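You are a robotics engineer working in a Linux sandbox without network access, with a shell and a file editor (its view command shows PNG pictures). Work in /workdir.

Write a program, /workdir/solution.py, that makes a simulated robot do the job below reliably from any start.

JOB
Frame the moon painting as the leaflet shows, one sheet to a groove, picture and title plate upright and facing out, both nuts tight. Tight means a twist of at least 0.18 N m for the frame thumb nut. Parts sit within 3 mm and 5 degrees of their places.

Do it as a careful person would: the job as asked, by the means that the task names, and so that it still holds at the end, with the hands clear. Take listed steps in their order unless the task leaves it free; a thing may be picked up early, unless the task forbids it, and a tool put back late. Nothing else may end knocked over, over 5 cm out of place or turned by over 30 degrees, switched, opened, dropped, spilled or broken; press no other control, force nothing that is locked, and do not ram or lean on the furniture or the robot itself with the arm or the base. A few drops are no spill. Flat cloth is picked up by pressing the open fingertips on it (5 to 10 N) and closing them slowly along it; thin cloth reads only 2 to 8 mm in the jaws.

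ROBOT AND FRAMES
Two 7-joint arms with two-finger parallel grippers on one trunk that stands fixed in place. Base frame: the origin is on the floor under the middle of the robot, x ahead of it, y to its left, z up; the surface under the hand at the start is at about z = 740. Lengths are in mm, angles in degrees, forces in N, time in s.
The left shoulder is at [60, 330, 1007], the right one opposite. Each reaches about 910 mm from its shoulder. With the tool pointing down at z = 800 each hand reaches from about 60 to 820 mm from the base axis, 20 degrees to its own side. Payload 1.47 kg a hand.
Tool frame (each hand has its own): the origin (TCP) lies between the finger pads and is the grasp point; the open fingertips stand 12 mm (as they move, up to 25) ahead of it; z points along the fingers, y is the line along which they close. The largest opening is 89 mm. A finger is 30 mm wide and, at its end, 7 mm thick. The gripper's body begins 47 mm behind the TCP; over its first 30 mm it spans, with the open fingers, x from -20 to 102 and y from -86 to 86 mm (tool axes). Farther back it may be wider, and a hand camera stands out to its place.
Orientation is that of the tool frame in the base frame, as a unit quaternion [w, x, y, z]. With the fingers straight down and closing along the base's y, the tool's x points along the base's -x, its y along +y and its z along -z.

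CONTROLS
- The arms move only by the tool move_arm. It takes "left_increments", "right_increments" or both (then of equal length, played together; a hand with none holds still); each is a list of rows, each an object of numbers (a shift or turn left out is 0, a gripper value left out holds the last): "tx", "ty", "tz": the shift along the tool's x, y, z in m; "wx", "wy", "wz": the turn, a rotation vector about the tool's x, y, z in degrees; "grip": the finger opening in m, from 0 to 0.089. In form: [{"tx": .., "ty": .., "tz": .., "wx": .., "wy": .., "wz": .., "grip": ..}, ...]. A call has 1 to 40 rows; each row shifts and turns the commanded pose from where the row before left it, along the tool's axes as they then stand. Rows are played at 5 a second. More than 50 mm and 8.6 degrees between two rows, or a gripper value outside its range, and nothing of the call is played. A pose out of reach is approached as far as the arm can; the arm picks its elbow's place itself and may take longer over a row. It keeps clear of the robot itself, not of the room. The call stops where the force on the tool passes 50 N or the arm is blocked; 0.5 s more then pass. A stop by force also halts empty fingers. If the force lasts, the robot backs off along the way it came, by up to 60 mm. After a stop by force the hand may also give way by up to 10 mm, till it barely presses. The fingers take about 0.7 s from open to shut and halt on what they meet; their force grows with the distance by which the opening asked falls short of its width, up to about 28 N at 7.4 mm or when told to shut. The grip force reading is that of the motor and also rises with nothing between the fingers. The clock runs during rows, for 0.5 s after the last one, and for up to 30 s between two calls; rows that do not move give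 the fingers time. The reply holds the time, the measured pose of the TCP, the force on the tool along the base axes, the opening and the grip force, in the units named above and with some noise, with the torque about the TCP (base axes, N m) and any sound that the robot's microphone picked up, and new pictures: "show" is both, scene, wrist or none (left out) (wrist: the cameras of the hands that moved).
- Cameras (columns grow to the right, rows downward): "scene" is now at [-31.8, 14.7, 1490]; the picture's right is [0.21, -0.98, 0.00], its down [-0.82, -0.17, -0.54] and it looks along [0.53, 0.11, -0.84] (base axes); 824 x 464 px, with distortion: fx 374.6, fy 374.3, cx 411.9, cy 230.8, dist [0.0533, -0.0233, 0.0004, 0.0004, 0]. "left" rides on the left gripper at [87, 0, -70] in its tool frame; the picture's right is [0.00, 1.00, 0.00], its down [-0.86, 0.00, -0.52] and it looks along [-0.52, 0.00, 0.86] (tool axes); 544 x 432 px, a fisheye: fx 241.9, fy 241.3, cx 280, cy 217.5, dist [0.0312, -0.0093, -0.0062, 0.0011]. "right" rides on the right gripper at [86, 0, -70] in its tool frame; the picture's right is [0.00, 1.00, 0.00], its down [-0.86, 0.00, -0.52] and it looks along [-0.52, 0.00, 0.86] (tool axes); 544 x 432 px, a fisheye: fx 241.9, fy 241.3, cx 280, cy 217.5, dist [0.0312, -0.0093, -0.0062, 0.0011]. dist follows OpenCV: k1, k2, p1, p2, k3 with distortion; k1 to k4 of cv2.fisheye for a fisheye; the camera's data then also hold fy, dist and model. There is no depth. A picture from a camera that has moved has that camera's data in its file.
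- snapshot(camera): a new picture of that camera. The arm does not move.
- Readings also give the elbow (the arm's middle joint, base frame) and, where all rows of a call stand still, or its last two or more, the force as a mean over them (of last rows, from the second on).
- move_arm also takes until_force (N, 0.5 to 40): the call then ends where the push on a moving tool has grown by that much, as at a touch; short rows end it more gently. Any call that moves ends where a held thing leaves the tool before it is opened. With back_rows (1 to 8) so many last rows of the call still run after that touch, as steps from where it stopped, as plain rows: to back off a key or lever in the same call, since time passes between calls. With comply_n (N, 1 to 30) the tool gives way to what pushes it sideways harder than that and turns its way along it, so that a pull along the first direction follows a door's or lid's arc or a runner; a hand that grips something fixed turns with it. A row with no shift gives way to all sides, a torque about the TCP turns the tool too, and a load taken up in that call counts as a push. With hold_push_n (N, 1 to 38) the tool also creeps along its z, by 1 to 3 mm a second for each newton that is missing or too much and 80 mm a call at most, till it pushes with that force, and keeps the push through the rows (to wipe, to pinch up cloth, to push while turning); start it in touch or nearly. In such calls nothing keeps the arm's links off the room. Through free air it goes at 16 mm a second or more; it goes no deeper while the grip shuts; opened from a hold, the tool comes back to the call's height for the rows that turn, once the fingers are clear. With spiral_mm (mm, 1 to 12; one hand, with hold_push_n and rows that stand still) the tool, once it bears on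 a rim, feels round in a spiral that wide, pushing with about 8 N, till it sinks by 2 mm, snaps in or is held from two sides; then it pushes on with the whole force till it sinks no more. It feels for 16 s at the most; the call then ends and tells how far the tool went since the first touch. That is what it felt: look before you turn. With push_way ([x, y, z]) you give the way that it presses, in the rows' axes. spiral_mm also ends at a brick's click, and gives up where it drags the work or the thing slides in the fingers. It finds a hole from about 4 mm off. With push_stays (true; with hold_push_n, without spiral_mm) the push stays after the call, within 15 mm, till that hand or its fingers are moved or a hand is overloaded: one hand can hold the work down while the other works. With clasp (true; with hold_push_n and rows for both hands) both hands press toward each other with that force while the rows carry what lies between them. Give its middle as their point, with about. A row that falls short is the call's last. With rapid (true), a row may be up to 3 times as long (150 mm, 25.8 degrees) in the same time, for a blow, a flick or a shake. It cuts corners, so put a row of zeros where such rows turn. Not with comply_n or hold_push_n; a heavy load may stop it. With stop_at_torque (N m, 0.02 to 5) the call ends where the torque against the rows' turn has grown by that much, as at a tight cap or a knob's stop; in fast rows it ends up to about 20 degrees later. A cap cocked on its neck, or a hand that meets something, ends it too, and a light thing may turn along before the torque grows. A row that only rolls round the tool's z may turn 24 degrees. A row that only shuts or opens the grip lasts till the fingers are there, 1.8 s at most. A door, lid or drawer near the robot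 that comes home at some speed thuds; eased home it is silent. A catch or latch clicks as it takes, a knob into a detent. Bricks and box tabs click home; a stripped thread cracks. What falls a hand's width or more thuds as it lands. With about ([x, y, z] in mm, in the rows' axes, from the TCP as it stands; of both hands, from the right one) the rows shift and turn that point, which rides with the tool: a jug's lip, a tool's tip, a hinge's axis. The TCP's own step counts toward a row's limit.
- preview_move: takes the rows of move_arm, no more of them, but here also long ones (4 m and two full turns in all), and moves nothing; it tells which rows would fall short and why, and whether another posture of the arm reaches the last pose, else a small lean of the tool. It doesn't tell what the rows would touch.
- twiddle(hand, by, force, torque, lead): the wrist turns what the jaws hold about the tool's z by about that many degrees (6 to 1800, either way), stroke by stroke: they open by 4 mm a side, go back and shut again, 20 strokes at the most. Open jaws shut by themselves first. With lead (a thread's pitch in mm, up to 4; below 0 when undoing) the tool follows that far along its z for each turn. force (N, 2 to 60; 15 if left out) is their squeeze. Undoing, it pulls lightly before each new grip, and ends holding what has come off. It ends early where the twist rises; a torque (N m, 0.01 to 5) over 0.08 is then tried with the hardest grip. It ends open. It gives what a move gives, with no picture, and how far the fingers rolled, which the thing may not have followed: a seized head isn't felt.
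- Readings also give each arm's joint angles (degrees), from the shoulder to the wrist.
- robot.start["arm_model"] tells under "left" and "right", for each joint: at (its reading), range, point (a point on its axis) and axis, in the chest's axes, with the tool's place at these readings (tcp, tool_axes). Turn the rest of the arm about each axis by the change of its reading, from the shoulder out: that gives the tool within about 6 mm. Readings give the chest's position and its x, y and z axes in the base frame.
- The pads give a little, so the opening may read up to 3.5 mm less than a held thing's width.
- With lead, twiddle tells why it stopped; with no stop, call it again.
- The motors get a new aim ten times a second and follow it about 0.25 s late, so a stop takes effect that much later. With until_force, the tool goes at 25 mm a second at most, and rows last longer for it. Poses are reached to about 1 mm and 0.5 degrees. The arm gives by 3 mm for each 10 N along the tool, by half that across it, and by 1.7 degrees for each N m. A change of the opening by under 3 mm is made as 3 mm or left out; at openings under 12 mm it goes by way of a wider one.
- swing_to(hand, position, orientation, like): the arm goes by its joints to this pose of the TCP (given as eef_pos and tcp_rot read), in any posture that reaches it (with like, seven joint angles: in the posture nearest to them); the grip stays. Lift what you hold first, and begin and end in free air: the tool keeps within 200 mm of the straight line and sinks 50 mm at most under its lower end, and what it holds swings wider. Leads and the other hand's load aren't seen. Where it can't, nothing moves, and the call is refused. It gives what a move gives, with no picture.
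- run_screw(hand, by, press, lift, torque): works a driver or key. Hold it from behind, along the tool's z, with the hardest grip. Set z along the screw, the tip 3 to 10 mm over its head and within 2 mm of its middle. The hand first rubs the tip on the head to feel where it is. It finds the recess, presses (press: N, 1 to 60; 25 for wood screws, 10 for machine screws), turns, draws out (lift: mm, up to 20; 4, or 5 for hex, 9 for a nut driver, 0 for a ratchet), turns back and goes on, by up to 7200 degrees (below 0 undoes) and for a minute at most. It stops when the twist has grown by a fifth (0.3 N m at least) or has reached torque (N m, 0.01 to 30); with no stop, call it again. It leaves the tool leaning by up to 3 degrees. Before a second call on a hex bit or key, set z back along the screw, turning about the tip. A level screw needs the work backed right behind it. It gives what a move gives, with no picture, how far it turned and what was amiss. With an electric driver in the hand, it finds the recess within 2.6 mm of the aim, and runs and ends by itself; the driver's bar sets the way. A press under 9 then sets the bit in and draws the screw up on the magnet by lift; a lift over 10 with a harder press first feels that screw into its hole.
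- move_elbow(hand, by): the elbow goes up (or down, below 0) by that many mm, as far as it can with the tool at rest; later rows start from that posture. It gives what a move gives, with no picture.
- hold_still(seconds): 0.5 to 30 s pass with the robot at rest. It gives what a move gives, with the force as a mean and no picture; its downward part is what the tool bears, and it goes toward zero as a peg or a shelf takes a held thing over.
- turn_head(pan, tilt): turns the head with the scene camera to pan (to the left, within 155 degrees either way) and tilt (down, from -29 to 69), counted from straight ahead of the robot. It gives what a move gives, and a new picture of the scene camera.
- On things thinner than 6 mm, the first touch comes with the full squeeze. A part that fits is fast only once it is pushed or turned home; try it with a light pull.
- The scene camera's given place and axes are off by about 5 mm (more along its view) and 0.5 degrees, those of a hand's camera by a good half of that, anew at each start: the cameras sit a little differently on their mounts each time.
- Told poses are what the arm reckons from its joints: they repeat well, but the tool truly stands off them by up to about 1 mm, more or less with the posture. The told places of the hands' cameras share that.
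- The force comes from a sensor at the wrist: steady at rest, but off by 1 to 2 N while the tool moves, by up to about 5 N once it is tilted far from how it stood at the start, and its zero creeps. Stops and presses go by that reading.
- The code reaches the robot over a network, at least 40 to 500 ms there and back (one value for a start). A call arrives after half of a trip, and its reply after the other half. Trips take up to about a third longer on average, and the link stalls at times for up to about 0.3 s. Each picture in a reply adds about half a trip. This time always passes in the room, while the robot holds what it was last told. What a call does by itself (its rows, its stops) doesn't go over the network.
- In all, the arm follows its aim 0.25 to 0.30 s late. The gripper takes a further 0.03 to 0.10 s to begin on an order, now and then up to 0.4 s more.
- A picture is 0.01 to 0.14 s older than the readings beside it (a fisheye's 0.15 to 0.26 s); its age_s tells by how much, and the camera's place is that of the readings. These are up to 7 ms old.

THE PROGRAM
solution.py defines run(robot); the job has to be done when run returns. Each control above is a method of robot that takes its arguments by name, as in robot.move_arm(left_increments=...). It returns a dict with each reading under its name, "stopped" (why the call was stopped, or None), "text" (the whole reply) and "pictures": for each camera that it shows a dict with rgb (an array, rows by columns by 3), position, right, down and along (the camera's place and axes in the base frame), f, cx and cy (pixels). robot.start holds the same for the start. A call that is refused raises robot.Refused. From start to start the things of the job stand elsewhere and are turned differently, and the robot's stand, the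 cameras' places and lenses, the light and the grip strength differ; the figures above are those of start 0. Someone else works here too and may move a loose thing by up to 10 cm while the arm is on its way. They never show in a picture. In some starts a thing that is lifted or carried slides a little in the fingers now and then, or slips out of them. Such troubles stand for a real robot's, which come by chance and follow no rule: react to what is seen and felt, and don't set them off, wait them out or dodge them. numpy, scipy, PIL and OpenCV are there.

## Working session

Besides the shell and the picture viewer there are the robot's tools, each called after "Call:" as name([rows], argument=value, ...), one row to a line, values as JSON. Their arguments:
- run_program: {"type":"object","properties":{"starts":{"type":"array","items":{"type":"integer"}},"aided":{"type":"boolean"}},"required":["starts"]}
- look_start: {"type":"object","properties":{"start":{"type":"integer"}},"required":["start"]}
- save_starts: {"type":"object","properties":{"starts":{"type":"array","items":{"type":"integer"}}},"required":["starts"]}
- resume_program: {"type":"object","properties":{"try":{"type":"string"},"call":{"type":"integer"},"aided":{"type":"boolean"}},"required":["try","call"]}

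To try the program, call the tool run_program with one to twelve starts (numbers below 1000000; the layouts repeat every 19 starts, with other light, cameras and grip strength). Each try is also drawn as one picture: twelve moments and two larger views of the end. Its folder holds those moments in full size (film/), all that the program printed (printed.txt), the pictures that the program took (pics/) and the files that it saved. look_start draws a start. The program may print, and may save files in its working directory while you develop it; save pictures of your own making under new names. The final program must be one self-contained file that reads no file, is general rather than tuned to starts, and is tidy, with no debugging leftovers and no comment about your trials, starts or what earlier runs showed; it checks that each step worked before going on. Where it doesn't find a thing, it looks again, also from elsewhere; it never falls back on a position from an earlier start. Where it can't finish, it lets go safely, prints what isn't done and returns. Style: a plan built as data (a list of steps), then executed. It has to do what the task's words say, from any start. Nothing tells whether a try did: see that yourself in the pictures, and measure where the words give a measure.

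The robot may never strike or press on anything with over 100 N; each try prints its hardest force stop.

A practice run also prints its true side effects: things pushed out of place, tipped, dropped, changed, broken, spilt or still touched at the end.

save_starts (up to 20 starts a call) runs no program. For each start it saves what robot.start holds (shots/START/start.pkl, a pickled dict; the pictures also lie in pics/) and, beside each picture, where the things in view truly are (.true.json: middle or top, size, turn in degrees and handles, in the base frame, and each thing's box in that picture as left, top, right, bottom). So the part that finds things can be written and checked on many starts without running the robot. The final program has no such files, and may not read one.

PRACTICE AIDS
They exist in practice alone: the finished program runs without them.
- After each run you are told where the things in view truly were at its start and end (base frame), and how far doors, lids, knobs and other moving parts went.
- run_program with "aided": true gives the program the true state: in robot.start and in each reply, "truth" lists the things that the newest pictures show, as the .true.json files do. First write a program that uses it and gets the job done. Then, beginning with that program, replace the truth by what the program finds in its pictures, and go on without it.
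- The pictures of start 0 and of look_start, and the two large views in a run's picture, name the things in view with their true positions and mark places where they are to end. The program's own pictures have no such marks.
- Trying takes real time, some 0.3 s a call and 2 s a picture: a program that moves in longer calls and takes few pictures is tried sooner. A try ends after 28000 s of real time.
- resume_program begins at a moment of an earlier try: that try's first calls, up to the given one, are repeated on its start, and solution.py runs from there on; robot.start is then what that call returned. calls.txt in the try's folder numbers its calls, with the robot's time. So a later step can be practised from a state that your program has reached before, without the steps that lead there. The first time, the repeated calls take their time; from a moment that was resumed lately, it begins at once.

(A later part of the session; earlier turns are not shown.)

```bash
cd /workdir && cat src/45_parts* src/40_search* src/20_things*
```

```text
# ---------------------------------------------------------------- locating the parts

def locate(edges, T, views, blockers, spread, reaches=(8, 5, 3, 2, 2), pivot=None):
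    """The pose near T that lays the edges on those of the views, and the fit.

    spread tells how far it may be off: shifts and turns in the pivot's frame, else in the room's axes.
    """
    pivot = pose(None, T[:3, 3]) if pivot is None else pivot
    rest, slips = inverse(pivot) @ T, len(views) > 1

    def in_view(number):
        seen = inverse(views[number].camera) @ pivot
        return lambda x: seen @ nudge(x[:6] + (np.r_[x[6 + 3 * number:9 + 3 * number], 0, 0, 0] if slips else 0)) @ rest

    terms = [Term(view, edges, in_view(number), blockers) for number, view in enumerate(views)]
    fit = Fit(terms, [*spread] + [0.5] * 3 * len(views) * slips, reaches)
    return pivot @ nudge(fit.x[:6]) @ rest, fit


def at_height(T, z, eye):
    """The pose slid along the line of sight to a height. One view tells a small thing's distance poorly."""
    return pose(T[:3, :3], eye + (T[:3, 3] - eye) * (z - eye[2]) / (T[2, 3] - eye[2]))


def slid_from(before, T, eye):
    """The pose on the line of sight to T that is as high as before, or else right under that."""
    T = at_height(T, before[2, 3], eye)
    now, then = (np.hypot(*(P[:2, 3] - eye[:2])) for P in (T, before))
    return T if abs(then - now) < 2.8 else pose(T[:3, :3], eye + (T[:3, 3] - eye) * (then - 0.7) / now)


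def nearest_views(views, T, count):
    views = [view for view in views if view.shows(T[None, :3, 3])[0]]
    return sorted(views, key=lambda view: distance(view.camera, T))[:count]


def squared(T, up):
    """The turn next to that of T in which its axis number up is plumb."""
    way = T[:3, up] * np.sign(T[2, up])
    return turn(unit(np.cross(way, Z)), np.degrees(np.arccos(min(way[2], 1.0)))) @ pose(T[:3, :3])


def laid_flat(shape, T, board):
    """The pose next to T in which the shape lies on a face, on the board or on the table beside it."""
    up = 2 if shape is RAIL else int(np.abs(T[2, :3]).argmax())
    on_board = (np.abs(BOARD.at(board).local(T[:3, 3]))[:2] < BOARD.high[:2]).all()
    height = board[2, 3] + shape.half[up] + (0 if on_board else BOARD.low[2])
    return shift(T[0, 3], T[1, 3], height) @ squared(T, up)


def straightened(shape, T):
    """The pose of a leaning thing once it is set straight on its lower edge."""
    up = int(np.abs(T[2, :3]).argmax())
    return shift(*T[:3, 3] + shape.half[up] * (Z - np.sign(T[2, up]) * T[:3, up])) @ squared(T, up)


def pin_down(shape, rough, views, blockers, board):
    """The exact pose of a loose part and its support. It lies flat unless the views speak against that."""
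    def fitted(start):
        T, fit = locate(shape.edges, start, views, blockers, (4, 4, 4, 8, 8, 8), (6, 4, 3, 2, 2))
        return T, fit.support * (BOARD.at(board).gap(shape.edges.at(T).points).min() > -2)

    if shape is NUT:
        head = shift(*place(rough, 2.5 * Z))
        flats, starts = ([head @ turn(Z, yaw) @ turn(Y, leaning) @ shift(z=-2.5) for leaning in leanings
                          for yaw in range(0, 360, 40 if leaning % 180 else 360)]
                         for leanings in ((0, 180, 90), range(25, 180, 26)))
    else:
        flats, steps = [rough], np.random.default_rng(0).normal(0, (3, 3, 4, 6, 6, 12), (30, 6))
        starts = [rough @ turn(Z, 90 * (n % 3 == 1)) @ nudge(step * (n > 1)) for n, step in enumerate(steps)]
    fits = [locate(shape.edges, laid_flat(shape, T, board), views, blockers, (4, 4, 0.5, 0.2, 0.2, 8)) for T in flats]
    best, fit = max(fits, key=lambda entry: entry[1].support)
    support, to_beat = fit.support, fit.support + 0.08
    for start in starts:
        if to_beat > 0.88:
            break
        T, merit = fitted(start)
        if merit > to_beat:
            best, support, to_beat = T, merit, merit
    if shape is NUT and 45 < tilt(best) < 135:      # its collar may be on the other side of its head
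        return max((best, support), fitted(best @ shift(z=5) @ turn(Y, 180)), key=lambda entry: entry[1])
    return best, support


def ribbing(views, T, face, blockers):
    """How strongly a face of a side (+1 or -1 along its x) is striped by grooves. None if it is not seen."""
    across = np.arange(-13, 13, 0.5)
    points = place(T, grid([12.5 * face], across, np.arange(-48, 49, 4))[0])
    wave = np.exp(2j * np.pi * across / (GROOVES[0] - GROOVES[1])) * np.hanning(len(across))
    strengths = []
    for view in views:
        pixels = view.project(points)
        seen = view.shows(points, blockers).all(0) & (face * unit(view.eye - points[0]) @ T[:3, 0] > 0.2)
        along = unit(np.gradient(pixels[0], axis=0))[:, ::-1] * (1, -1)
        seen &= np.abs(((pixels[-1] - pixels[0]) * along).sum(1)) > 14
        if seen.sum() > 5:
            shade = np.log(sample(view.rgb.mean(2, dtype=np.float32), pixels[:, seen]) + 8).mean(1)
            strengths.append(abs((shade - shade.mean()) @ wave) / np.abs(wave).sum())
    return float(np.mean(sorted(strengths)[-2:])) if strengths else None


# ---------------------------------------------------------------- searching for loose things by colour

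def tints(view, board):
    """Each pixel's redness, yellowness and lightness, relative to the board's colour in this picture."""
    points = place(board, grid(np.arange(-150, 151, 10), np.arange(-390, 391, 10), [0]).reshape(-1, 3))
    logs = np.log(cv2.GaussianBlur(view.rgb.astype(np.float32), (0, 0), 0.6) + 6)
    seen = sample(logs, view.project(points[view.shows(points)]))
    if len(seen) < 20:
        seen = logs[view.valid > 0]
    warmth = seen[:, 0] - seen[:, 1]
    red, green, blue = np.moveaxis(logs - np.median(seen[warmth <= np.percentile(warmth, 60)], 0), 2, 0)
    return red - green, green - blue, green


def walnut(redness, yellowness, lightness):
    brown = ramp(redness, 0.06, 0.13) * ramp(redness - yellowness, -0.05, 0.01) * ramp(lightness, 0.25, 0.08)
    return np.maximum(brown, ramp(lightness, -0.8, -1.2) * ramp(redness, 0.0, 0.08))


def brass(redness, yellowness, lightness):
    return np.maximum(ramp(yellowness - 1.5 * redness, 0.04, 0.2), 0.6 * ramp(lightness - redness, 0.4, 0.55))


def paper(redness, yellowness, lightness):
    return ramp(lightness, 0.05, 0.25) * ramp(redness + yellowness, 0.33, 0.24)


class Search:
    """Where a colour shows in the views. The known boxes are left out, and nothing can lie in a solid one."""

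    def __init__(self, views, colour, board, known=(), solid=()):
        self.views, self.board, self.known, self.maps = views, board, [*known, *solid], []
        self.chance = np.random.default_rng(0)
        for view in views:
            clear = view.without(known)
            self.maps.append(np.dstack([colour(*tints(view, board)) * clear, clear]).astype(np.float32))

    def share(self, points):
        """For each point, the share of the views that show the colour there."""
        total = sum(sample(image, view.project(points)) for view, image in zip(self.views, self.maps))
        return total[..., 0] / (total[..., 1] + 0.3)

    def contrast(self, shape, poses, depth):
        """For each pose of a shape, how much more of the colour lies just inside its outline than outside."""
        points, _, first, second = np.split(shape.outline.rows, 4, axis=1)
        out = depth * unit(first + second)
        inner = place(shape.T, shape.local(points - out).clip(shape.low + 1, shape.high - 1))
        turns, centres = poses[:, :3, :3], poses[:, :3, 3]
        probes = np.float32(np.stack([inner, points + out])[:, None] @ turns.transpose(0, 2, 1) + centres[:, None])
        total, count = np.zeros((2, len(poses)))
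        for view, image in zip(self.views, self.maps):
            eyes = ((view.eye - centres)[:, None] @ turns)[:, 0]
            a, b = (eyes @ normal.T > (normal * points).sum(1) for normal in (first, second))
            i, j = np.nonzero(a != b)
            inside, outside = sample(image, view.project(probes[:, i, j]))
            weight = inside[:, 1] * (200 / np.linalg.norm(eyes, axis=1))[i]
            total += np.bincount(i, weight * (inside[:, 0] - outside[:, 0] - 0.3 * (1 - outside[:, 1])), len(poses))
            count += np.bincount(i, weight, len(poses))
        return total / (count + 0.25 * len(points))

    def climb(self, shape, poses, spread, depth):
        """The pose of most contrast that random steps from these lead to, with that contrast."""
        def merits(depth):
            overlap = -clearance(poses, [shape], self.known, 0) if self.known else 0
            return self.contrast(shape, poses, depth) - ramp(overlap, 4, 20)

        for scale in (1.0, 0.8, 0.6, 0.45, 0.3, 0.2, 0.15):
            poses = poses[np.repeat(np.argsort(-merits(max(depth * scale, 2.5)))[:int(3 + 22 * scale)], 16)]
            steps = self.chance.normal(0, scale, (len(poses), 6)) * spread * (np.arange(len(poses)) % 16 > 0)[:, None]
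            poses = poses @ [nudge(step) for step in steps]
        scores = merits(2.5)
        return float(scores.max()), poses[scores.argmax()]

    def resting_poses(self, shape, places):
        """Poses in which a shape may rest at the places: most on a face or an edge, on the board or the table."""
        count, chance = len(places), self.chance
        angles = np.c_[chance.uniform(0, 360, count), chance.uniform(-30, 90, count).clip(0), 90 * chance.integers(0, 2, count)]
        angles[::4, 1] = 90
        poses = np.tile(np.eye(4), (count, 1, 1))
        poses[:, :3, :3] = Rotation.from_euler('ZYZ', angles, degrees=True).as_matrix()
        poses[:, 2, 3] = self.board[2, 3] - lowest(shape, poses) + BOARD.low[2] * chance.integers(0, 2, count)
        poses[:, :2, 3] = places[:, :2]
        poses[::5, :3, :3], poses[::5, :3, 3] = Rotation.random(len(poses[::5]), chance).as_matrix(), places[::5]
        return poses

    def rough_poses(self, shape, region):
        """Poses of a shape, each with its contrast, from the places in the region that are fullest of the colour."""
        half, size = shape.half, np.clip(shape.half.min(), 5, 10)
        cell, levers = 0.7 * min(size, 6.0), np.sqrt(half @ half - half ** 2)
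        points = place(region.T, grid(*[np.arange(a, b, cell) for a, b in zip(region.low, region.high)]))
        weights = ndimage.uniform_filter(self.share(points) ** 4, 3).astype(float).clip(0)
        points, weights = points[weights > 0.003], weights[weights > 0.003]
        for box in self.known:
            weights *= box.gap(points) > 5
        while weights.max(initial=0) > 0.03:
            away = np.linalg.norm(points - points[weights.argmax()], axis=1)
            near = weights * (away < half.max() + 10)
            poses = self.resting_poses(shape, self.chance.choice(points, 3000, p=near / near.sum()))
            contrast, T = self.climb(shape, poses, np.r_[2 + half / 7, 290 / levers], 0.6 * size)
            yield contrast, T
            weights[(shape.at(T).gap(points) < 12) | (away < 20)] = 0
            weights[near > 0] *= 0.5


def find_leaflet(views, board):
    """The pose of the leaflet, which stands beyond the board. None if it is not seen."""
    search = Search(views, paper, board)
    places = grid(np.arange(170, 430, 20), np.arange(-300, 301, 30), [BOARD.low[2]], np.arange(-40, 41, 10)).reshape(-1, 4)
    score, T = search.climb(LEAFLET, board @ [level(*where) for where in places], vec(8, 12, 0, 0, 0, 4), 20)
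    return T if score > 0.15 else None


# ---------------------------------------------------------------- edge models

class Edges:
    """Points on the edges of a thing, with the edge's direction and the normals of its two faces.

    A point with two normals counts where it lies on the outline, one with a single normal (a rim,
    a mark) wherever its face is seen.
    """

    def __init__(self, rows=()):
        self.rows = np.vstack([np.zeros((0, 12)), *rows])
        self.points = self.rows[:, :3]

    def __add__(self, other):
        return Edges([self.rows, other.rows])

    def at(self, T):
        rows = (self.rows.reshape(-1, 3) @ T[:3, :3].T).reshape(-1, 12)
        rows[:, :3] += T[:3, 3]
        return Edges([rows])

    def where(self, test):
        return Edges([self.rows[test(*self.points.T)]])

    def seen_from(self, eye):
        points, along, first, second = np.split(self.rows, 4, axis=1)
        sight = unit(eye - points)
        a, b = (first * sight).sum(1), (second * sight).sum(1)
        keep = np.where(second.any(1), (a > 0) != (b > 0), a > 0.2)
        return points[keep], along[keep]


def line(start, end, spacing, first, second=(0, 0, 0), trim=1.5):
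    start, end = np.asarray(start, float), np.asarray(end, float)
    length = np.linalg.norm(end - start)
    steps = np.linspace(trim, length - trim, max(2, int(length / spacing))) / length
    rest = np.tile(np.r_[unit(end - start), first, second], (len(steps), 1))
    return Edges([np.c_[start + steps[:, None] * (end - start), rest]])


def rim(x, y, z, half_x, half_y, spacing):
    corners = [vec(x + a * half_x, y + b * half_y, z) for a, b in ((-1, -1), (1, -1), (1, 1), (-1, 1))]
    return sum((line(corners[i - 1], corners[i], spacing, Z) for i in range(4)), Edges())


def circle(x, y, z, radius, count, flare=None):
    """A level circle: a mark on a face, or with a flare the top of a cone that widens so (0 for a cylinder)."""
    angles = np.linspace(0, 2 * np.pi, count, endpoint=False)
    out = np.c_[np.cos(angles), np.sin(angles), 0 * angles]
    flank = 0 * out if flare is None else unit(out + flare * Z)
    return Edges([np.c_[vec(x, y, z) + radius * out, np.cross(Z, out), np.tile(Z, (count, 1)), flank]])


def post(x, y, low, high, radius, spacing):
    """The outline of an upright cylinder."""
    out = [turn(Z, yaw)[:3, 0] for yaw in range(0, 360, 15)]
    feet = [vec(x, y, 0) + radius * unit(out[i - 1] + out[i]) for i in range(len(out))]
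    return sum((line(foot + low * Z, foot + high * Z, spacing, out[i - 1], out[i]) for i, foot in enumerate(feet)), Edges())


def underneath(edges):
    """Edges that were drawn for a thing's top, mirrored to its bottom."""
    return edges.at(np.diag([1, 1, -1, 1]))


def both_ends(edges):
    return edges + underneath(edges)


def box_edges(box, spacing):
    edges, ends = Edges(), (box.low, box.high)
    for i in range(3):
        j, k = (i + 1) % 3, (i + 2) % 3
        if box.high[i] - box.low[i] < 4:
            continue
        for a, b in itertools.product((0, 1), repeat=2):
            start, end = box.low.copy(), box.high.copy()
            start[j] = end[j] = ends[a][j]
            start[k] = end[k] = ends[b][k]
            edges += line(start, end, spacing, np.eye(3)[j] * (2 * a - 1), np.eye(3)[k] * (2 * b - 1))
    return edges.at(box.T)


class Shape(Box):
    """A kind of thing: its box, the edges that pictures show of it, and a few points on its outline."""

    def __init__(self, box, edges, outline=None):
        super().__init__(box.low, box.high, box.T)
        self.edges, self.outline = edges, outline or box_edges(box, box.half.sum() / 5)


def centred(*size):
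    return Box(-vec(*size) / 2, vec(*size) / 2)


def lowest(shape, T):
    return (T[..., 2, :3] @ shape.edges.points.T).min(-1) + T[..., 2, 3]


def highest(shape, T):
    return (T[..., 2, :3] @ shape.edges.points.T).max(-1) + T[..., 2, 3]


# ---------------------------------------------------------------- the things of the job
# The board's frame lies in the middle of its top, x away from the robot and z up. The foot's and the
# leaflet's lie on their bases, with the same axes. The other parts have theirs in their middles.

class Stand:
    """Two slotted blocks on the board that hold a flat thing on edge. Its frame lies on the slots' floor."""

    FLOOR = 4.0

    def __init__(self, x, y, apart, depth):
        self.T, self.depth = shift(x, y, self.FLOOR), depth
        self.boxes = [Box((-15.5, at - 7, -self.FLOOR), (15.5, at + 7, depth), self.T) for at in (apart, -apart)]
        self.edges = sum((rim(side, at, depth, 7, 7, 2) for side in (8.5, -8.5) for at in (apart, -apart)), Edges())


TABLE_HEIGHT = 740.0
BOARD = Shape(Box((-160, -400, -12), (160, 400, 0)), rim(0, 0, 0, 160, 400, 12))
SHEET_STANDS = [Stand(x, y, 50, 11) for x in (60, -40) for y in (290, -290)]
PLATE_STAND = Stand(-115, -190, 20, 5)
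FIXTURES = ([box for stand in (*SHEET_STANDS, PLATE_STAND) for box in stand.boxes]
            + [Box((102, y - 3, 0), (108, y + 3, 22)) for y in (170, -170)])
LEAFLET = Shape(Box((0, -210, 0), (3, 210, 297), turn(Y, 27)), None)

FOOT_ON_BOARD, FOOT_TOP, SIDE_TOP = shift(30), 21.5, 128.0
FRAME_X, ROD_Y, ROD_TOP, POCKET_Y = 8.0, 83.8, 153.0, 81.8
SLOT_X, FLOOR = -32.1, 16.0                         # pockets and slot have their floor at the same height
GROOVES = (9.75, 3.25, -3.25, -9.75)                # from the back of the frame to its front
FOOT = Shape(Box((-45, -110, 0), (45, 110, FOOT_TOP)),
             rim(0, 0, FOOT_TOP, 44.85, 109.9, 4) + rim(SLOT_X, 0, FOOT_TOP, 1.75, 31.25, 4).where(lambda x, y, z: abs(y) < 31))
FRAME_EDGES = sum((post(FRAME_X, y, 80, ROD_TOP, 2.5, 3) for y in (ROD_Y, -ROD_Y)), FOOT.edges)
RODS = [Box((FRAME_X - 3, y - 3, FLOOR), (FRAME_X + 3, y + 3, ROD_TOP)) for y in (ROD_Y, -ROD_Y)]

# A side has its grooves toward +x and their mouths at +z. A nut has its head at +z and a collar under it.
# The sheets and the plate face toward -x.
SIDE = Shape(centred(25, 36, 112), both_ends(circle(-2, 0, 56, 3.5, 16))
             + box_edges(centred(25, 36, 112), 3).where(lambda x, y, z: (x < 12) | (abs(y) > 13)))
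SHEET = Shape(centred(2.4, 148, 105), box_edges(centred(2.4, 148, 105), 5))
RAIL = Shape(centred(40, 196, 14),
             both_ends(rim(0, 0, 7, 19.9, 97.9, 4) + circle(0, ROD_Y, 7, 2.9, 16) + circle(0, -ROD_Y, 7, 2.9, 16)))
NUT_HEAD = circle(0, 0, 7, 12.7, 24, flare=0) + underneath(circle(0, 0, 2, 12.9, 24, flare=0))
NUT = Shape(centred(26, 26, 14),
            NUT_HEAD + post(0, 0, -2, 7, 13, 3) + circle(0, 0, 7, 12.5, 32) + both_ends(circle(0, 0, 7, 2.45, 12))
            + underneath(circle(0, 0, 2, 12.5, 32) + circle(0, 0, 7, 7, 16) + circle(0, 0, 7, 7, 32, flare=1.2)), NUT_HEAD)
PLATE = Shape(centred(2, 60, 22), box_edges(centred(2, 60, 22), 2))

STANDS = {SHEET: SHEET_STANDS, PLATE: [PLATE_STAND]}        # the flat things, and where they can stand
```

```bash
cd /workdir && cat src/50_hand* src/25_gripper*; cat dev/build.sh; cat dev/t_sides.py; cat dev/t_heldnut.py
```

```text
# ---------------------------------------------------------------- moving a hand

DOWN = turn(Y, 180)                 # fingers down, the hand's camera toward the robot


class Trouble(Exception):
    """A step did not go as planned."""


class Slipped(Trouble):
    """The held thing has left the fingers."""


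def pointing_down(x, y, z, yaw, pitch=0.0):
    """A pose of the tool. Pitch leans it over to its camera's side."""
    return level(x, y, z, yaw) @ turn(Y, -pitch) @ DOWN


def twist(T):
    """The yaw that a tool, or each of them, would have if it were set upright by the shortest way."""
    x, z = T[..., :3, 0], T[..., :3, 2]
    return heading(-x - x[..., 2:] / (1.000001 - z[..., 2:]) * z)


def lean(T):
    """The rotation vector that leans an upright tool over to this one."""
    return unit(np.cross(-Z, T[:3, 2])) * tilt(T @ DOWN)


def between(S, T, step=40.0, extra_twist=0.0):
    """Poses along the straight way from S to T, the last being T."""
    first, last = (np.r_[P[:3, 3], lean(P)] for P in (S, T))
    by = wrap(twist(T) - twist(S)) + extra_twist
    count = int(max(distance(S, T) / step, (abs(by) + np.linalg.norm(last[3:] - first[3:])) / 7.5)) + 1
    return [nudge(first + s * (last - first)) @ turn(Z, twist(S) + s * by) @ DOWN for s in np.arange(1, count + 1) / count]


def rows_through(start, poses):
    rows = []
    for T in poses:
        values = step_of(inverse(start) @ T) / (1000, 1000, 1000, 1, 1, 1)
        rows.append({key: float(value) for key, value in zip(('tx', 'ty', 'tz', 'wx', 'wy', 'wz'), values)})
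        start = T
    return rows


class Hand:
    """One arm with its gripper and camera."""

    ARM_LENGTH, WRIST_BEHIND, WRIST_OFFSET = 649.0, 247.0, 76.0

    def __init__(self, robot, name):
        self.robot, self.name, self.reply = robot, name, robot.start
        self.sign = 1 if name == 'left' else -1
        self.mount = Mount(self.pose, robot.start['pictures'][name])
        self.shoulder = vec(*robot.start['chest position']) + robot.start['arm_model'][name]['point'][0]
        self.rest = shift(*self.shoulder) @ pointing_down(220, 240 * self.sign, 90, 130 * self.sign)
        self.aim, self.trust = self.pose, 1     # the commanded pose, and the number of readings it rests on
        self.posture = self.joints[:6]          # an easy posture of the arm
        self.least_opening = -np.inf            # below this, what it held is gone

    def reading(self, key):
        return np.array(self.reply[f'{self.name}_{key}'], float)

    @property
    def pose(self):
        w, x, y, z = self.reading('tcp_rot')
        return pose(Rotation.from_quat([x, y, z, w]).as_matrix(), self.reading('eef_pos'))

    @property
    def opening(self):
        return float(self.reading('opening'))

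    @property
    def joints(self):
        return self.reading('joint angles')

    @property
    def wound_up(self):
        """Whether the shoulder has worked itself round toward the end of its range."""
        return abs(self.joints[0]) > 110 or abs(self.joints[2]) > 110

    @property
    def wrench(self):
        return np.r_[self.reading('contact_force'), self.reading('wrist_torque')]

    # What the arm can reach

    def spare_reach(self, T):
        """By how much the arm is longer than it needs to be for this pose, or for each of these."""
        T = np.asarray(T)
        way = T[..., :3, 2]
        to_wrist = T[..., :3, 3] - self.WRIST_BEHIND * way - self.shoulder
        across = unit(to_wrist - (to_wrist * way).sum(-1, keepdims=True) * way)
        return self.ARM_LENGTH - np.linalg.norm(to_wrist - self.WRIST_OFFSET * across, axis=-1)

    def within_reach(self, T, spare=15.0):
        """The pose, drawn toward the shoulder as far as need be."""
        inward = unit((self.shoulder - T[:3, 3]) * (1, 1, 0))
        poses = [shift(*inward * back) @ T for back in range(0, 500, 5)]
        return poses[int(np.argmax(self.spare_reach(poses) > spare))]

    def bearing(self, T):
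        return heading(T[..., :3, 3] - self.shoulder)

    def roll(self, T):
        """About where the last joint stands at this pose, or at each of these."""
        return (self.sign * (twist(T) - self.bearing(T))) % 360 - 180

    def effort(self, poses):
        """How awkward each pose is for this arm; infinite where it is out of the question."""
        spare, roll, leaning = self.spare_reach(poses), np.abs(self.roll(poses)), tilt(poses @ DOWN)
        effort = 3 * ramp(spare, 70, 10) - spare / 400 + 3 * ramp(roll, 110, 175) + (leaning / 25) ** 2
        return np.where((spare > 10) & (roll < 175) & (leaning < 62), effort, np.inf)

    def winding(self, S, T, roll=None):
        """The whole turn to add on the way from S to T so that the last joint stays in its range."""
        roll = self.roll(S) if roll is None else roll + wrap(self.roll(S) - roll)
        by = self.sign * (self.roll(T) - roll) + wrap(self.bearing(T) - self.bearing(S))
        return 360 * round((by - wrap(twist(T) - twist(S))) / 360)

    def reaches(self, *legs):
        """Whether the robot says that it can go along these lists of poses from where it is."""
        poses = [leg[i] for leg in legs for i in np.unique(np.linspace(len(leg) - 1, 0, 40 // len(legs)).astype(int))]
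        try:
            reply = self.robot.preview_move(**{f'{self.name}_increments': rows_through(self.aim, poses)})
        except self.robot.Refused:
            return False
        return 'fall short' not in reply['text']

    def can_visit(self, stops):
        """Whether the arm can go to these poses one after the other."""
        starts, rolls = [self.pose, *stops[:-1]], [self.joints[6]] + [None] * len(stops)
        return self.reaches(*[between(S, T, 80, self.winding(S, T, roll)) for S, T, roll in zip(starts, stops, rolls)])

    # Moves

    def call(self, control, **arguments):
        """One call to the robot. Gives why it stopped, or ''."""
        try:
            self.reply = getattr(self.robot, control)(**arguments)
        except self.robot.Refused as refusal:
            raise Trouble(f'the {self.name} arm refused a move: {refusal}') from None
        self.aim, self.trust = self.pose, 1
        stopped = self.reply['stopped'] or ''
        if 'left the tool' in stopped or self.opening < self.least_opening:
            self.least_opening = -np.inf
            raise Slipped(f'it slipped out of the {self.name} hand')
        return stopped

    def play(self, rows, **options):
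        return self.call('move_arm', **{f'{self.name}_increments': rows}, **options)

    def stay(self, rows, **options):
        """Play rows that leave the commanded pose as it is."""
        known = self.aim, self.trust
        if not self.play(rows, **options):
            self.aim, self.trust = known

    def look(self):
        self.stay([{}], show='wrist')
        return View(self.reply['pictures'][self.name], self.mount, self.opening, self.pose)

    def grip(self, opening):
        self.least_opening = -np.inf
        self.stay([{'grip': opening / 1000}, {}])

    def follow(self, poses, **options):
        """Pass through the poses. True if a touch (until_force) ended the move."""
        for first in range(0, len(poses), 40):
            start, trust, part = self.aim, self.trust, poses[first:first + 40]
            stopped = self.play(rows_through(start, part), **options)
            if "on the row's line" in stopped:
                near, way = min(part, key=lambda T: distance(T, self.pose)), unit((part[-1] - start)[:3, 3])
                self.aim, self.trust = shift(*way * (way @ (self.pose - near)[:3, 3])) @ near, trust
            if 'as much as was asked' in stopped:
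                return True
            if stopped or distance(self.pose, part[-1]) > 12 or angle(self.pose, part[-1]) > 4:
                raise Trouble(f'the {self.name} hand did not get to its pose {stopped}'.strip())
            if distance(self.pose, part[-1]) < 2.5 and angle(self.pose, part[-1]) < 1:
                self.trust = min(trust + 1, 6)
                self.aim = part[-1] @ nudge(step_of(inverse(part[-1]) @ self.pose) / self.trust)
        return False

    def move(self, T, step=40.0):
        self.follow(between(self.aim, T, step))

    def rise(self, T):
        """Go toward a pose higher up, as far as the arm can."""
        if stopped := self.play(rows_through(self.aim, between(self.aim, self.within_reach(T, 3), 15)[:40])):
            raise Trouble(f'the {self.name} hand cannot rise: {stopped}')

    def settle(self, T, **options):
        """Go exactly to a pose nearby. The arm falls short along its last way, so that way is straight down."""
        return self.follow(between(self.aim, raised(T, 8), 15) + [raised(T, 4), T], **options)

    def touch(self, T, force, step=2.5):
        """Go toward T until something pushes back with the force. True if it did."""
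        return self.follow(between(self.aim, T, step), until_force=force)

    def press(self, force, poses=(), **options):
        """Sink straight down until the tool bears with the force, and keep it so on the way through the poses."""
        rows = rows_through(self.aim, poses) or [{}] * 3
        self.play(rows, hold_push_n=float(force), push_way=list(-self.pose[2, :3]), **options)

    def swing_to_rest(self):
        like = [*self.posture, self.roll(self.rest)]
        self.call('swing_to', hand=self.name, position=self.rest[:3, 3].tolist(), orientation=quaternion(self.rest),
                  like=[float(joint) for joint in like])

    def ways(self, goal, boxes, obstacles, passed):
        """Clear ways to the goal for the boxes on the tool: up, across and down.

        On a long way across they also keep clear of the passed boxes.
        """
        start = self.aim
        ends = clearance([start, goal], boxes, obstacles)
        lowest, extra = max(start[2, 3], goal[2, 3]), self.winding(start, goal, self.joints[6])
        far = np.hypot(*(goal - start)[:2, 3]) > 40 or angle(start, goal) > 20 or extra
        for room, slant in itertools.product((25, 14, 6), (0, 0.7)):
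            for rise in range(0, 300, 20):
                up, down = (self.within_reach(shift(*(lowest + rise - T[2, 3]) * (Z - slant * T[:3, 2] * (1, 1, 0))) @ T, 6)
                            for T in (start, goal))
                checks = ((between(start, up, 10), obstacles, min(ends[0] - 1, room)),
                          (between(up, down, 15, extra), obstacles + passed * bool(far), room if far else min(*ends - 1, room)),
                          (between(down, goal, 10), obstacles, min(ends[1] - 1, room)))
                if all(clearance(poses, boxes, others).min() >= need for poses, others, need in checks):
                    yield between(start, up, 20), between(up, down, 35, extra), between(down, goal, 20)
                    break

    def travel(self, goal, obstacles, passed=(), load=()):
        """Go to the goal clear of the obstacles. False, with no move made, if there is no way."""
        for legs in self.ways(goal, gripper_boxes(self.opening) + list(load), obstacles, list(passed)):
            if self.reaches(*legs):
                self.follow([T for leg in legs for T in leg])
                return True
        return False


# ---------------------------------------------------------------- the gripper

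GRIPPER_BODY = [Box((-31, -56, -150), (31, 56, -47)),           # the housing
                Box((-59, -20, -140), (-25, 20, -76)),          # the cable's plug
                Box((25, -24, -115), (111, 24, -62)),           # the camera
                Box((-50, -50, -205), (50, 50, -110)),          # the wrist
                Box((-105, -105, -300), (105, 105, -205))]      # wherever the forearm may join it


def tip_reach(opening):
    """How far the fingertips stand ahead of the TCP."""
    return float(np.interp(opening, (0, 20, 36, 50, 70, 89), (24.2, 25.2, 24.8, 23.0, 18.7, 12.6)))


def finger_boxes(opening):
    """Boxes round both fingers and their links, in the tool's frame."""
    half, tip = opening / 2, tip_reach(opening)
    knuckle = min(half + 52, 87)
    boxes = []
    for side in (1, -1):
        boxes.append(Box((-15, side * half, tip - 44), (15, side * (half + 7.5), tip)))
        boxes.append(Box((-9, side * half, tip - 44), (9, side * (half + 14), tip - 9)))
        boxes.append(Box((-12, side * half, -47), (12, side * (half + 27), tip - 33)))
        boxes.append(Box((-12, side * min(half, 22), -77), (12, side * knuckle, -30)))
    return boxes


def gripper_boxes(opening):
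    return GRIPPER_BODY + finger_boxes(opening)


#!/bin/bash
# build.sh [extra files]: concatenate the sources into solution.py
cd /workdir; cat src/*.py "$@" > solution.py; python3 -m py_compile solution.py && wc -l solution.py
from dv import *
import re
for run in sys.argv[1:]:
    d=glob.glob('/workdir/runs/'+run+'*')[0];R=load_rec(d);V=R['V']
    ns=[n for n,p in enumerate(R['pics']) if p['why']=='look_round'][12:]
    starts=[n for n in ns if n-1 not in ns][:3]
    for n in starts:
        views=[V[k] for k in range(n,n+12) if k in ns]
        tr={(t['name'],tuple(t['centre'])):t for v in views for t in v.truth};f=[t for t in tr.values() if 'foot' in t['name']][0]
        sc=Scene(R['board']);sc.move_foot(level(*f['centre'][:2],R['board'][2,3],f['yaw']+90))
        for st in PLAN[:7]:
            T=sc.foot@st.seat
            if st.name=='side' or any(np.linalg.norm(T[:3,3]-t['centre'])<5 and 'foot' not in t['name'] for t in tr.values()):
                p=Part(st.name,{'side':SIDE,'rail':RAIL}.get(st.name,SHEET),T);p.seat=st.seat;sc.parts.append(p)
        sc.track_foot(views);out=[]
        for p in sc.parts[:2]:
            there=any(np.linalg.norm(p.pose[:3,3]-t['centre'])<5 and 'side' in t['name'] for t in tr.values())
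            T,fit=locate(SIDE.edges,p.pose,nearest_views(views,p.pose,6),sc.blockers(p),(2,2,2,1,1,1));out.append('%s %.2f n%d d%.1f'%(there,fit.support,fit.count,distance(T,p.pose)))
        print(run,n,len(sc.parts),out,flush=True)
from dv import *
rows=[]
for d in sorted(glob.glob('/workdir/runs/038*')+glob.glob('/workdir/runs/041*')):
    R=load_rec(d);V=R['V'];k=0;last=None
    for r in R['rec']:
        if r['who']=='sight': last=r
        if r.get('name')!='NUT' or r['who']!='sight_held' or last is None: continue
        last=None if '87' not in d or k>2 else last;k+=1
        v=V[r['views'][0]];ts=[t for t in v.truth if 'nut' in t['name'] and np.linalg.norm(r['T'][:3,3]-t['centre'])<15]
        if not ts: continue
        bl=[Box(*b) for b in r['blockers']];out=[]
        for spread in ((2,1,1.5,.2,1.5,.2),(3,1,4,.2,1.5,.2),(0.3,1,4,.2,1.5,.2)):
            fits=[locate(NUT.edges,raised(r['T'],-dn),[v],bl,spread,r['reaches'],r['pivot']) for dn in (0,5,10)]
            T,f=max(fits,key=lambda e:e[1].support);A=v.tool[:3,:3].T
            out+=[f.support,*(A@(T-r['T'])[:3,3])[::2]]
        H=at_height(r['R'],r['T'][2,3],v.eye)
        print(d[-7:],v.n,'lean %2.0f'%tilt(v.tool@DOWN),'true slide %.1f'%(r['T'][2,3]-ts[0]['centre'][2]),'now dx %.1f'%(A@(H-r['T'])[:3,3])[0],np.array(out),flush=True)
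```

```bash
cd /workdir && cp -r src /tmp/src_ctx12 && cat dev/ed.py && grep -n "board" src/40_search.py | head -30 && grep -n "laid_flat\|pin_down\|resting_poses\|rough_poses" src/*.py dev/*.py | cut -c1-170
```

```text
import re
def sub(f,a,b,n=1):
    f='/workdir/src/'+f if '/' not in f else f
    import glob
    f=glob.glob(f+'*')[0]
    s=open(f).read()
    assert s.count(a)>=1,('missing',f,a[:60])
    assert n==0 or s.count(a)==n,('count',s.count(a),f,a[:60])
    open(f,'w').write(s.replace(a,b))
def between(f,a,b,new):
    import glob
    f=glob.glob('/workdir/src/'+f+'*')[0];s=open(f).read()
    i=s.index(a);j=s.index(b,i+1) if b else len(s)
    open(f,'w').write(s[:i]+new+s[j:])
3:def tints(view, board):
4:    """Each pixel's redness, yellowness and lightness, relative to the board's colour in this picture."""
5:    points = place(board, grid(np.arange(-150, 151, 10), np.arange(-390, 391, 10), [0]).reshape(-1, 3))
31:    def __init__(self, views, colour, board, known=(), solid=()):
32:        self.views, self.board, self.known, self.maps = views, board, [*known, *solid], []
36:            self.maps.append(np.dstack([colour(*tints(view, board)) * clear, clear]).astype(np.float32))
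75:        """Poses in which a shape may rest at the places: most on a face or an edge, on the board or the table."""
81:        poses[:, 2, 3] = self.board[2, 3] - lowest(shape, poses) + BOARD.low[2] * chance.integers(0, 2, count)
105:def find_leaflet(views, board):
106:    """The pose of the leaflet, which stands beyond the board. None if it is not seen."""
107:    search = Search(views, paper, board)
109:    score, T = search.climb(LEAFLET, board @ [level(*where) for where in places], vec(8, 12, 0, 0, 0, 4), 20)
src/40_search.py:74:    def resting_poses(self, shape, places):
src/40_search.py:86:    def rough_poses(self, shape, region):
src/40_search.py:98:            poses = self.resting_poses(shape, self.chance.choice(points, 3000, p=near / near.sum()))
src/45_parts.py:43:def laid_flat(shape, T, board):
src/45_parts.py:57:def pin_down(shape, rough, views, blockers, board):
src/45_parts.py:71:    fits = [locate(shape.edges, laid_flat(shape, T, board), views, blockers, (4, 4, 0.5, 0.2, 0.2, 8)) for T in flats]
src/60_scene.py:211:        for contrast, rough in itertools.islice(search.rough_poses(shape, region), 8):
src/60_scene.py:213:                T, support = pin_down(shape, rough, nearest_views(views, rough, 6), self.blockers(), self.board)
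src/60_scene.py:245:            T, support = (seen.pose, 1) if seen else pin_down(part.shape, before, views, self.blockers(), self.board)
src/70_job.py:339:        rested = np.reshape([T if tilt(T) > 60 else laid_flat(part.shape, T, scene.board) for T in goals], (-1, 4, 4))
dev/fake.py:27:        if m.part.shape is NUT: m.part.pose=laid_flat(NUT,m.goal,sc.board)
dev/t_flip.py:21:            else: nut.pose=laid_flat(NUT,m.goal,sc.board)
dev/t_flip3.py:7:    except Stop as e: m=e.args[0];print(L,desc(m,sc.board));nut.pose=laid_flat(NUT,levelled(m.goal),sc.board)
dev/t_nut.py:13:        if r['name']!='NUT' or r['who']=='pin_down': continue
dev/t_parts.py:20:            T,sup=pin_down(shape,T,vs,known,B)
dev/t_rail.py:18:            rail.pose=laid_flat(RAIL,m.goal,sc.board)
dev/x_log.py:31:    if who not in('pin_down','find_flat') and views:
```

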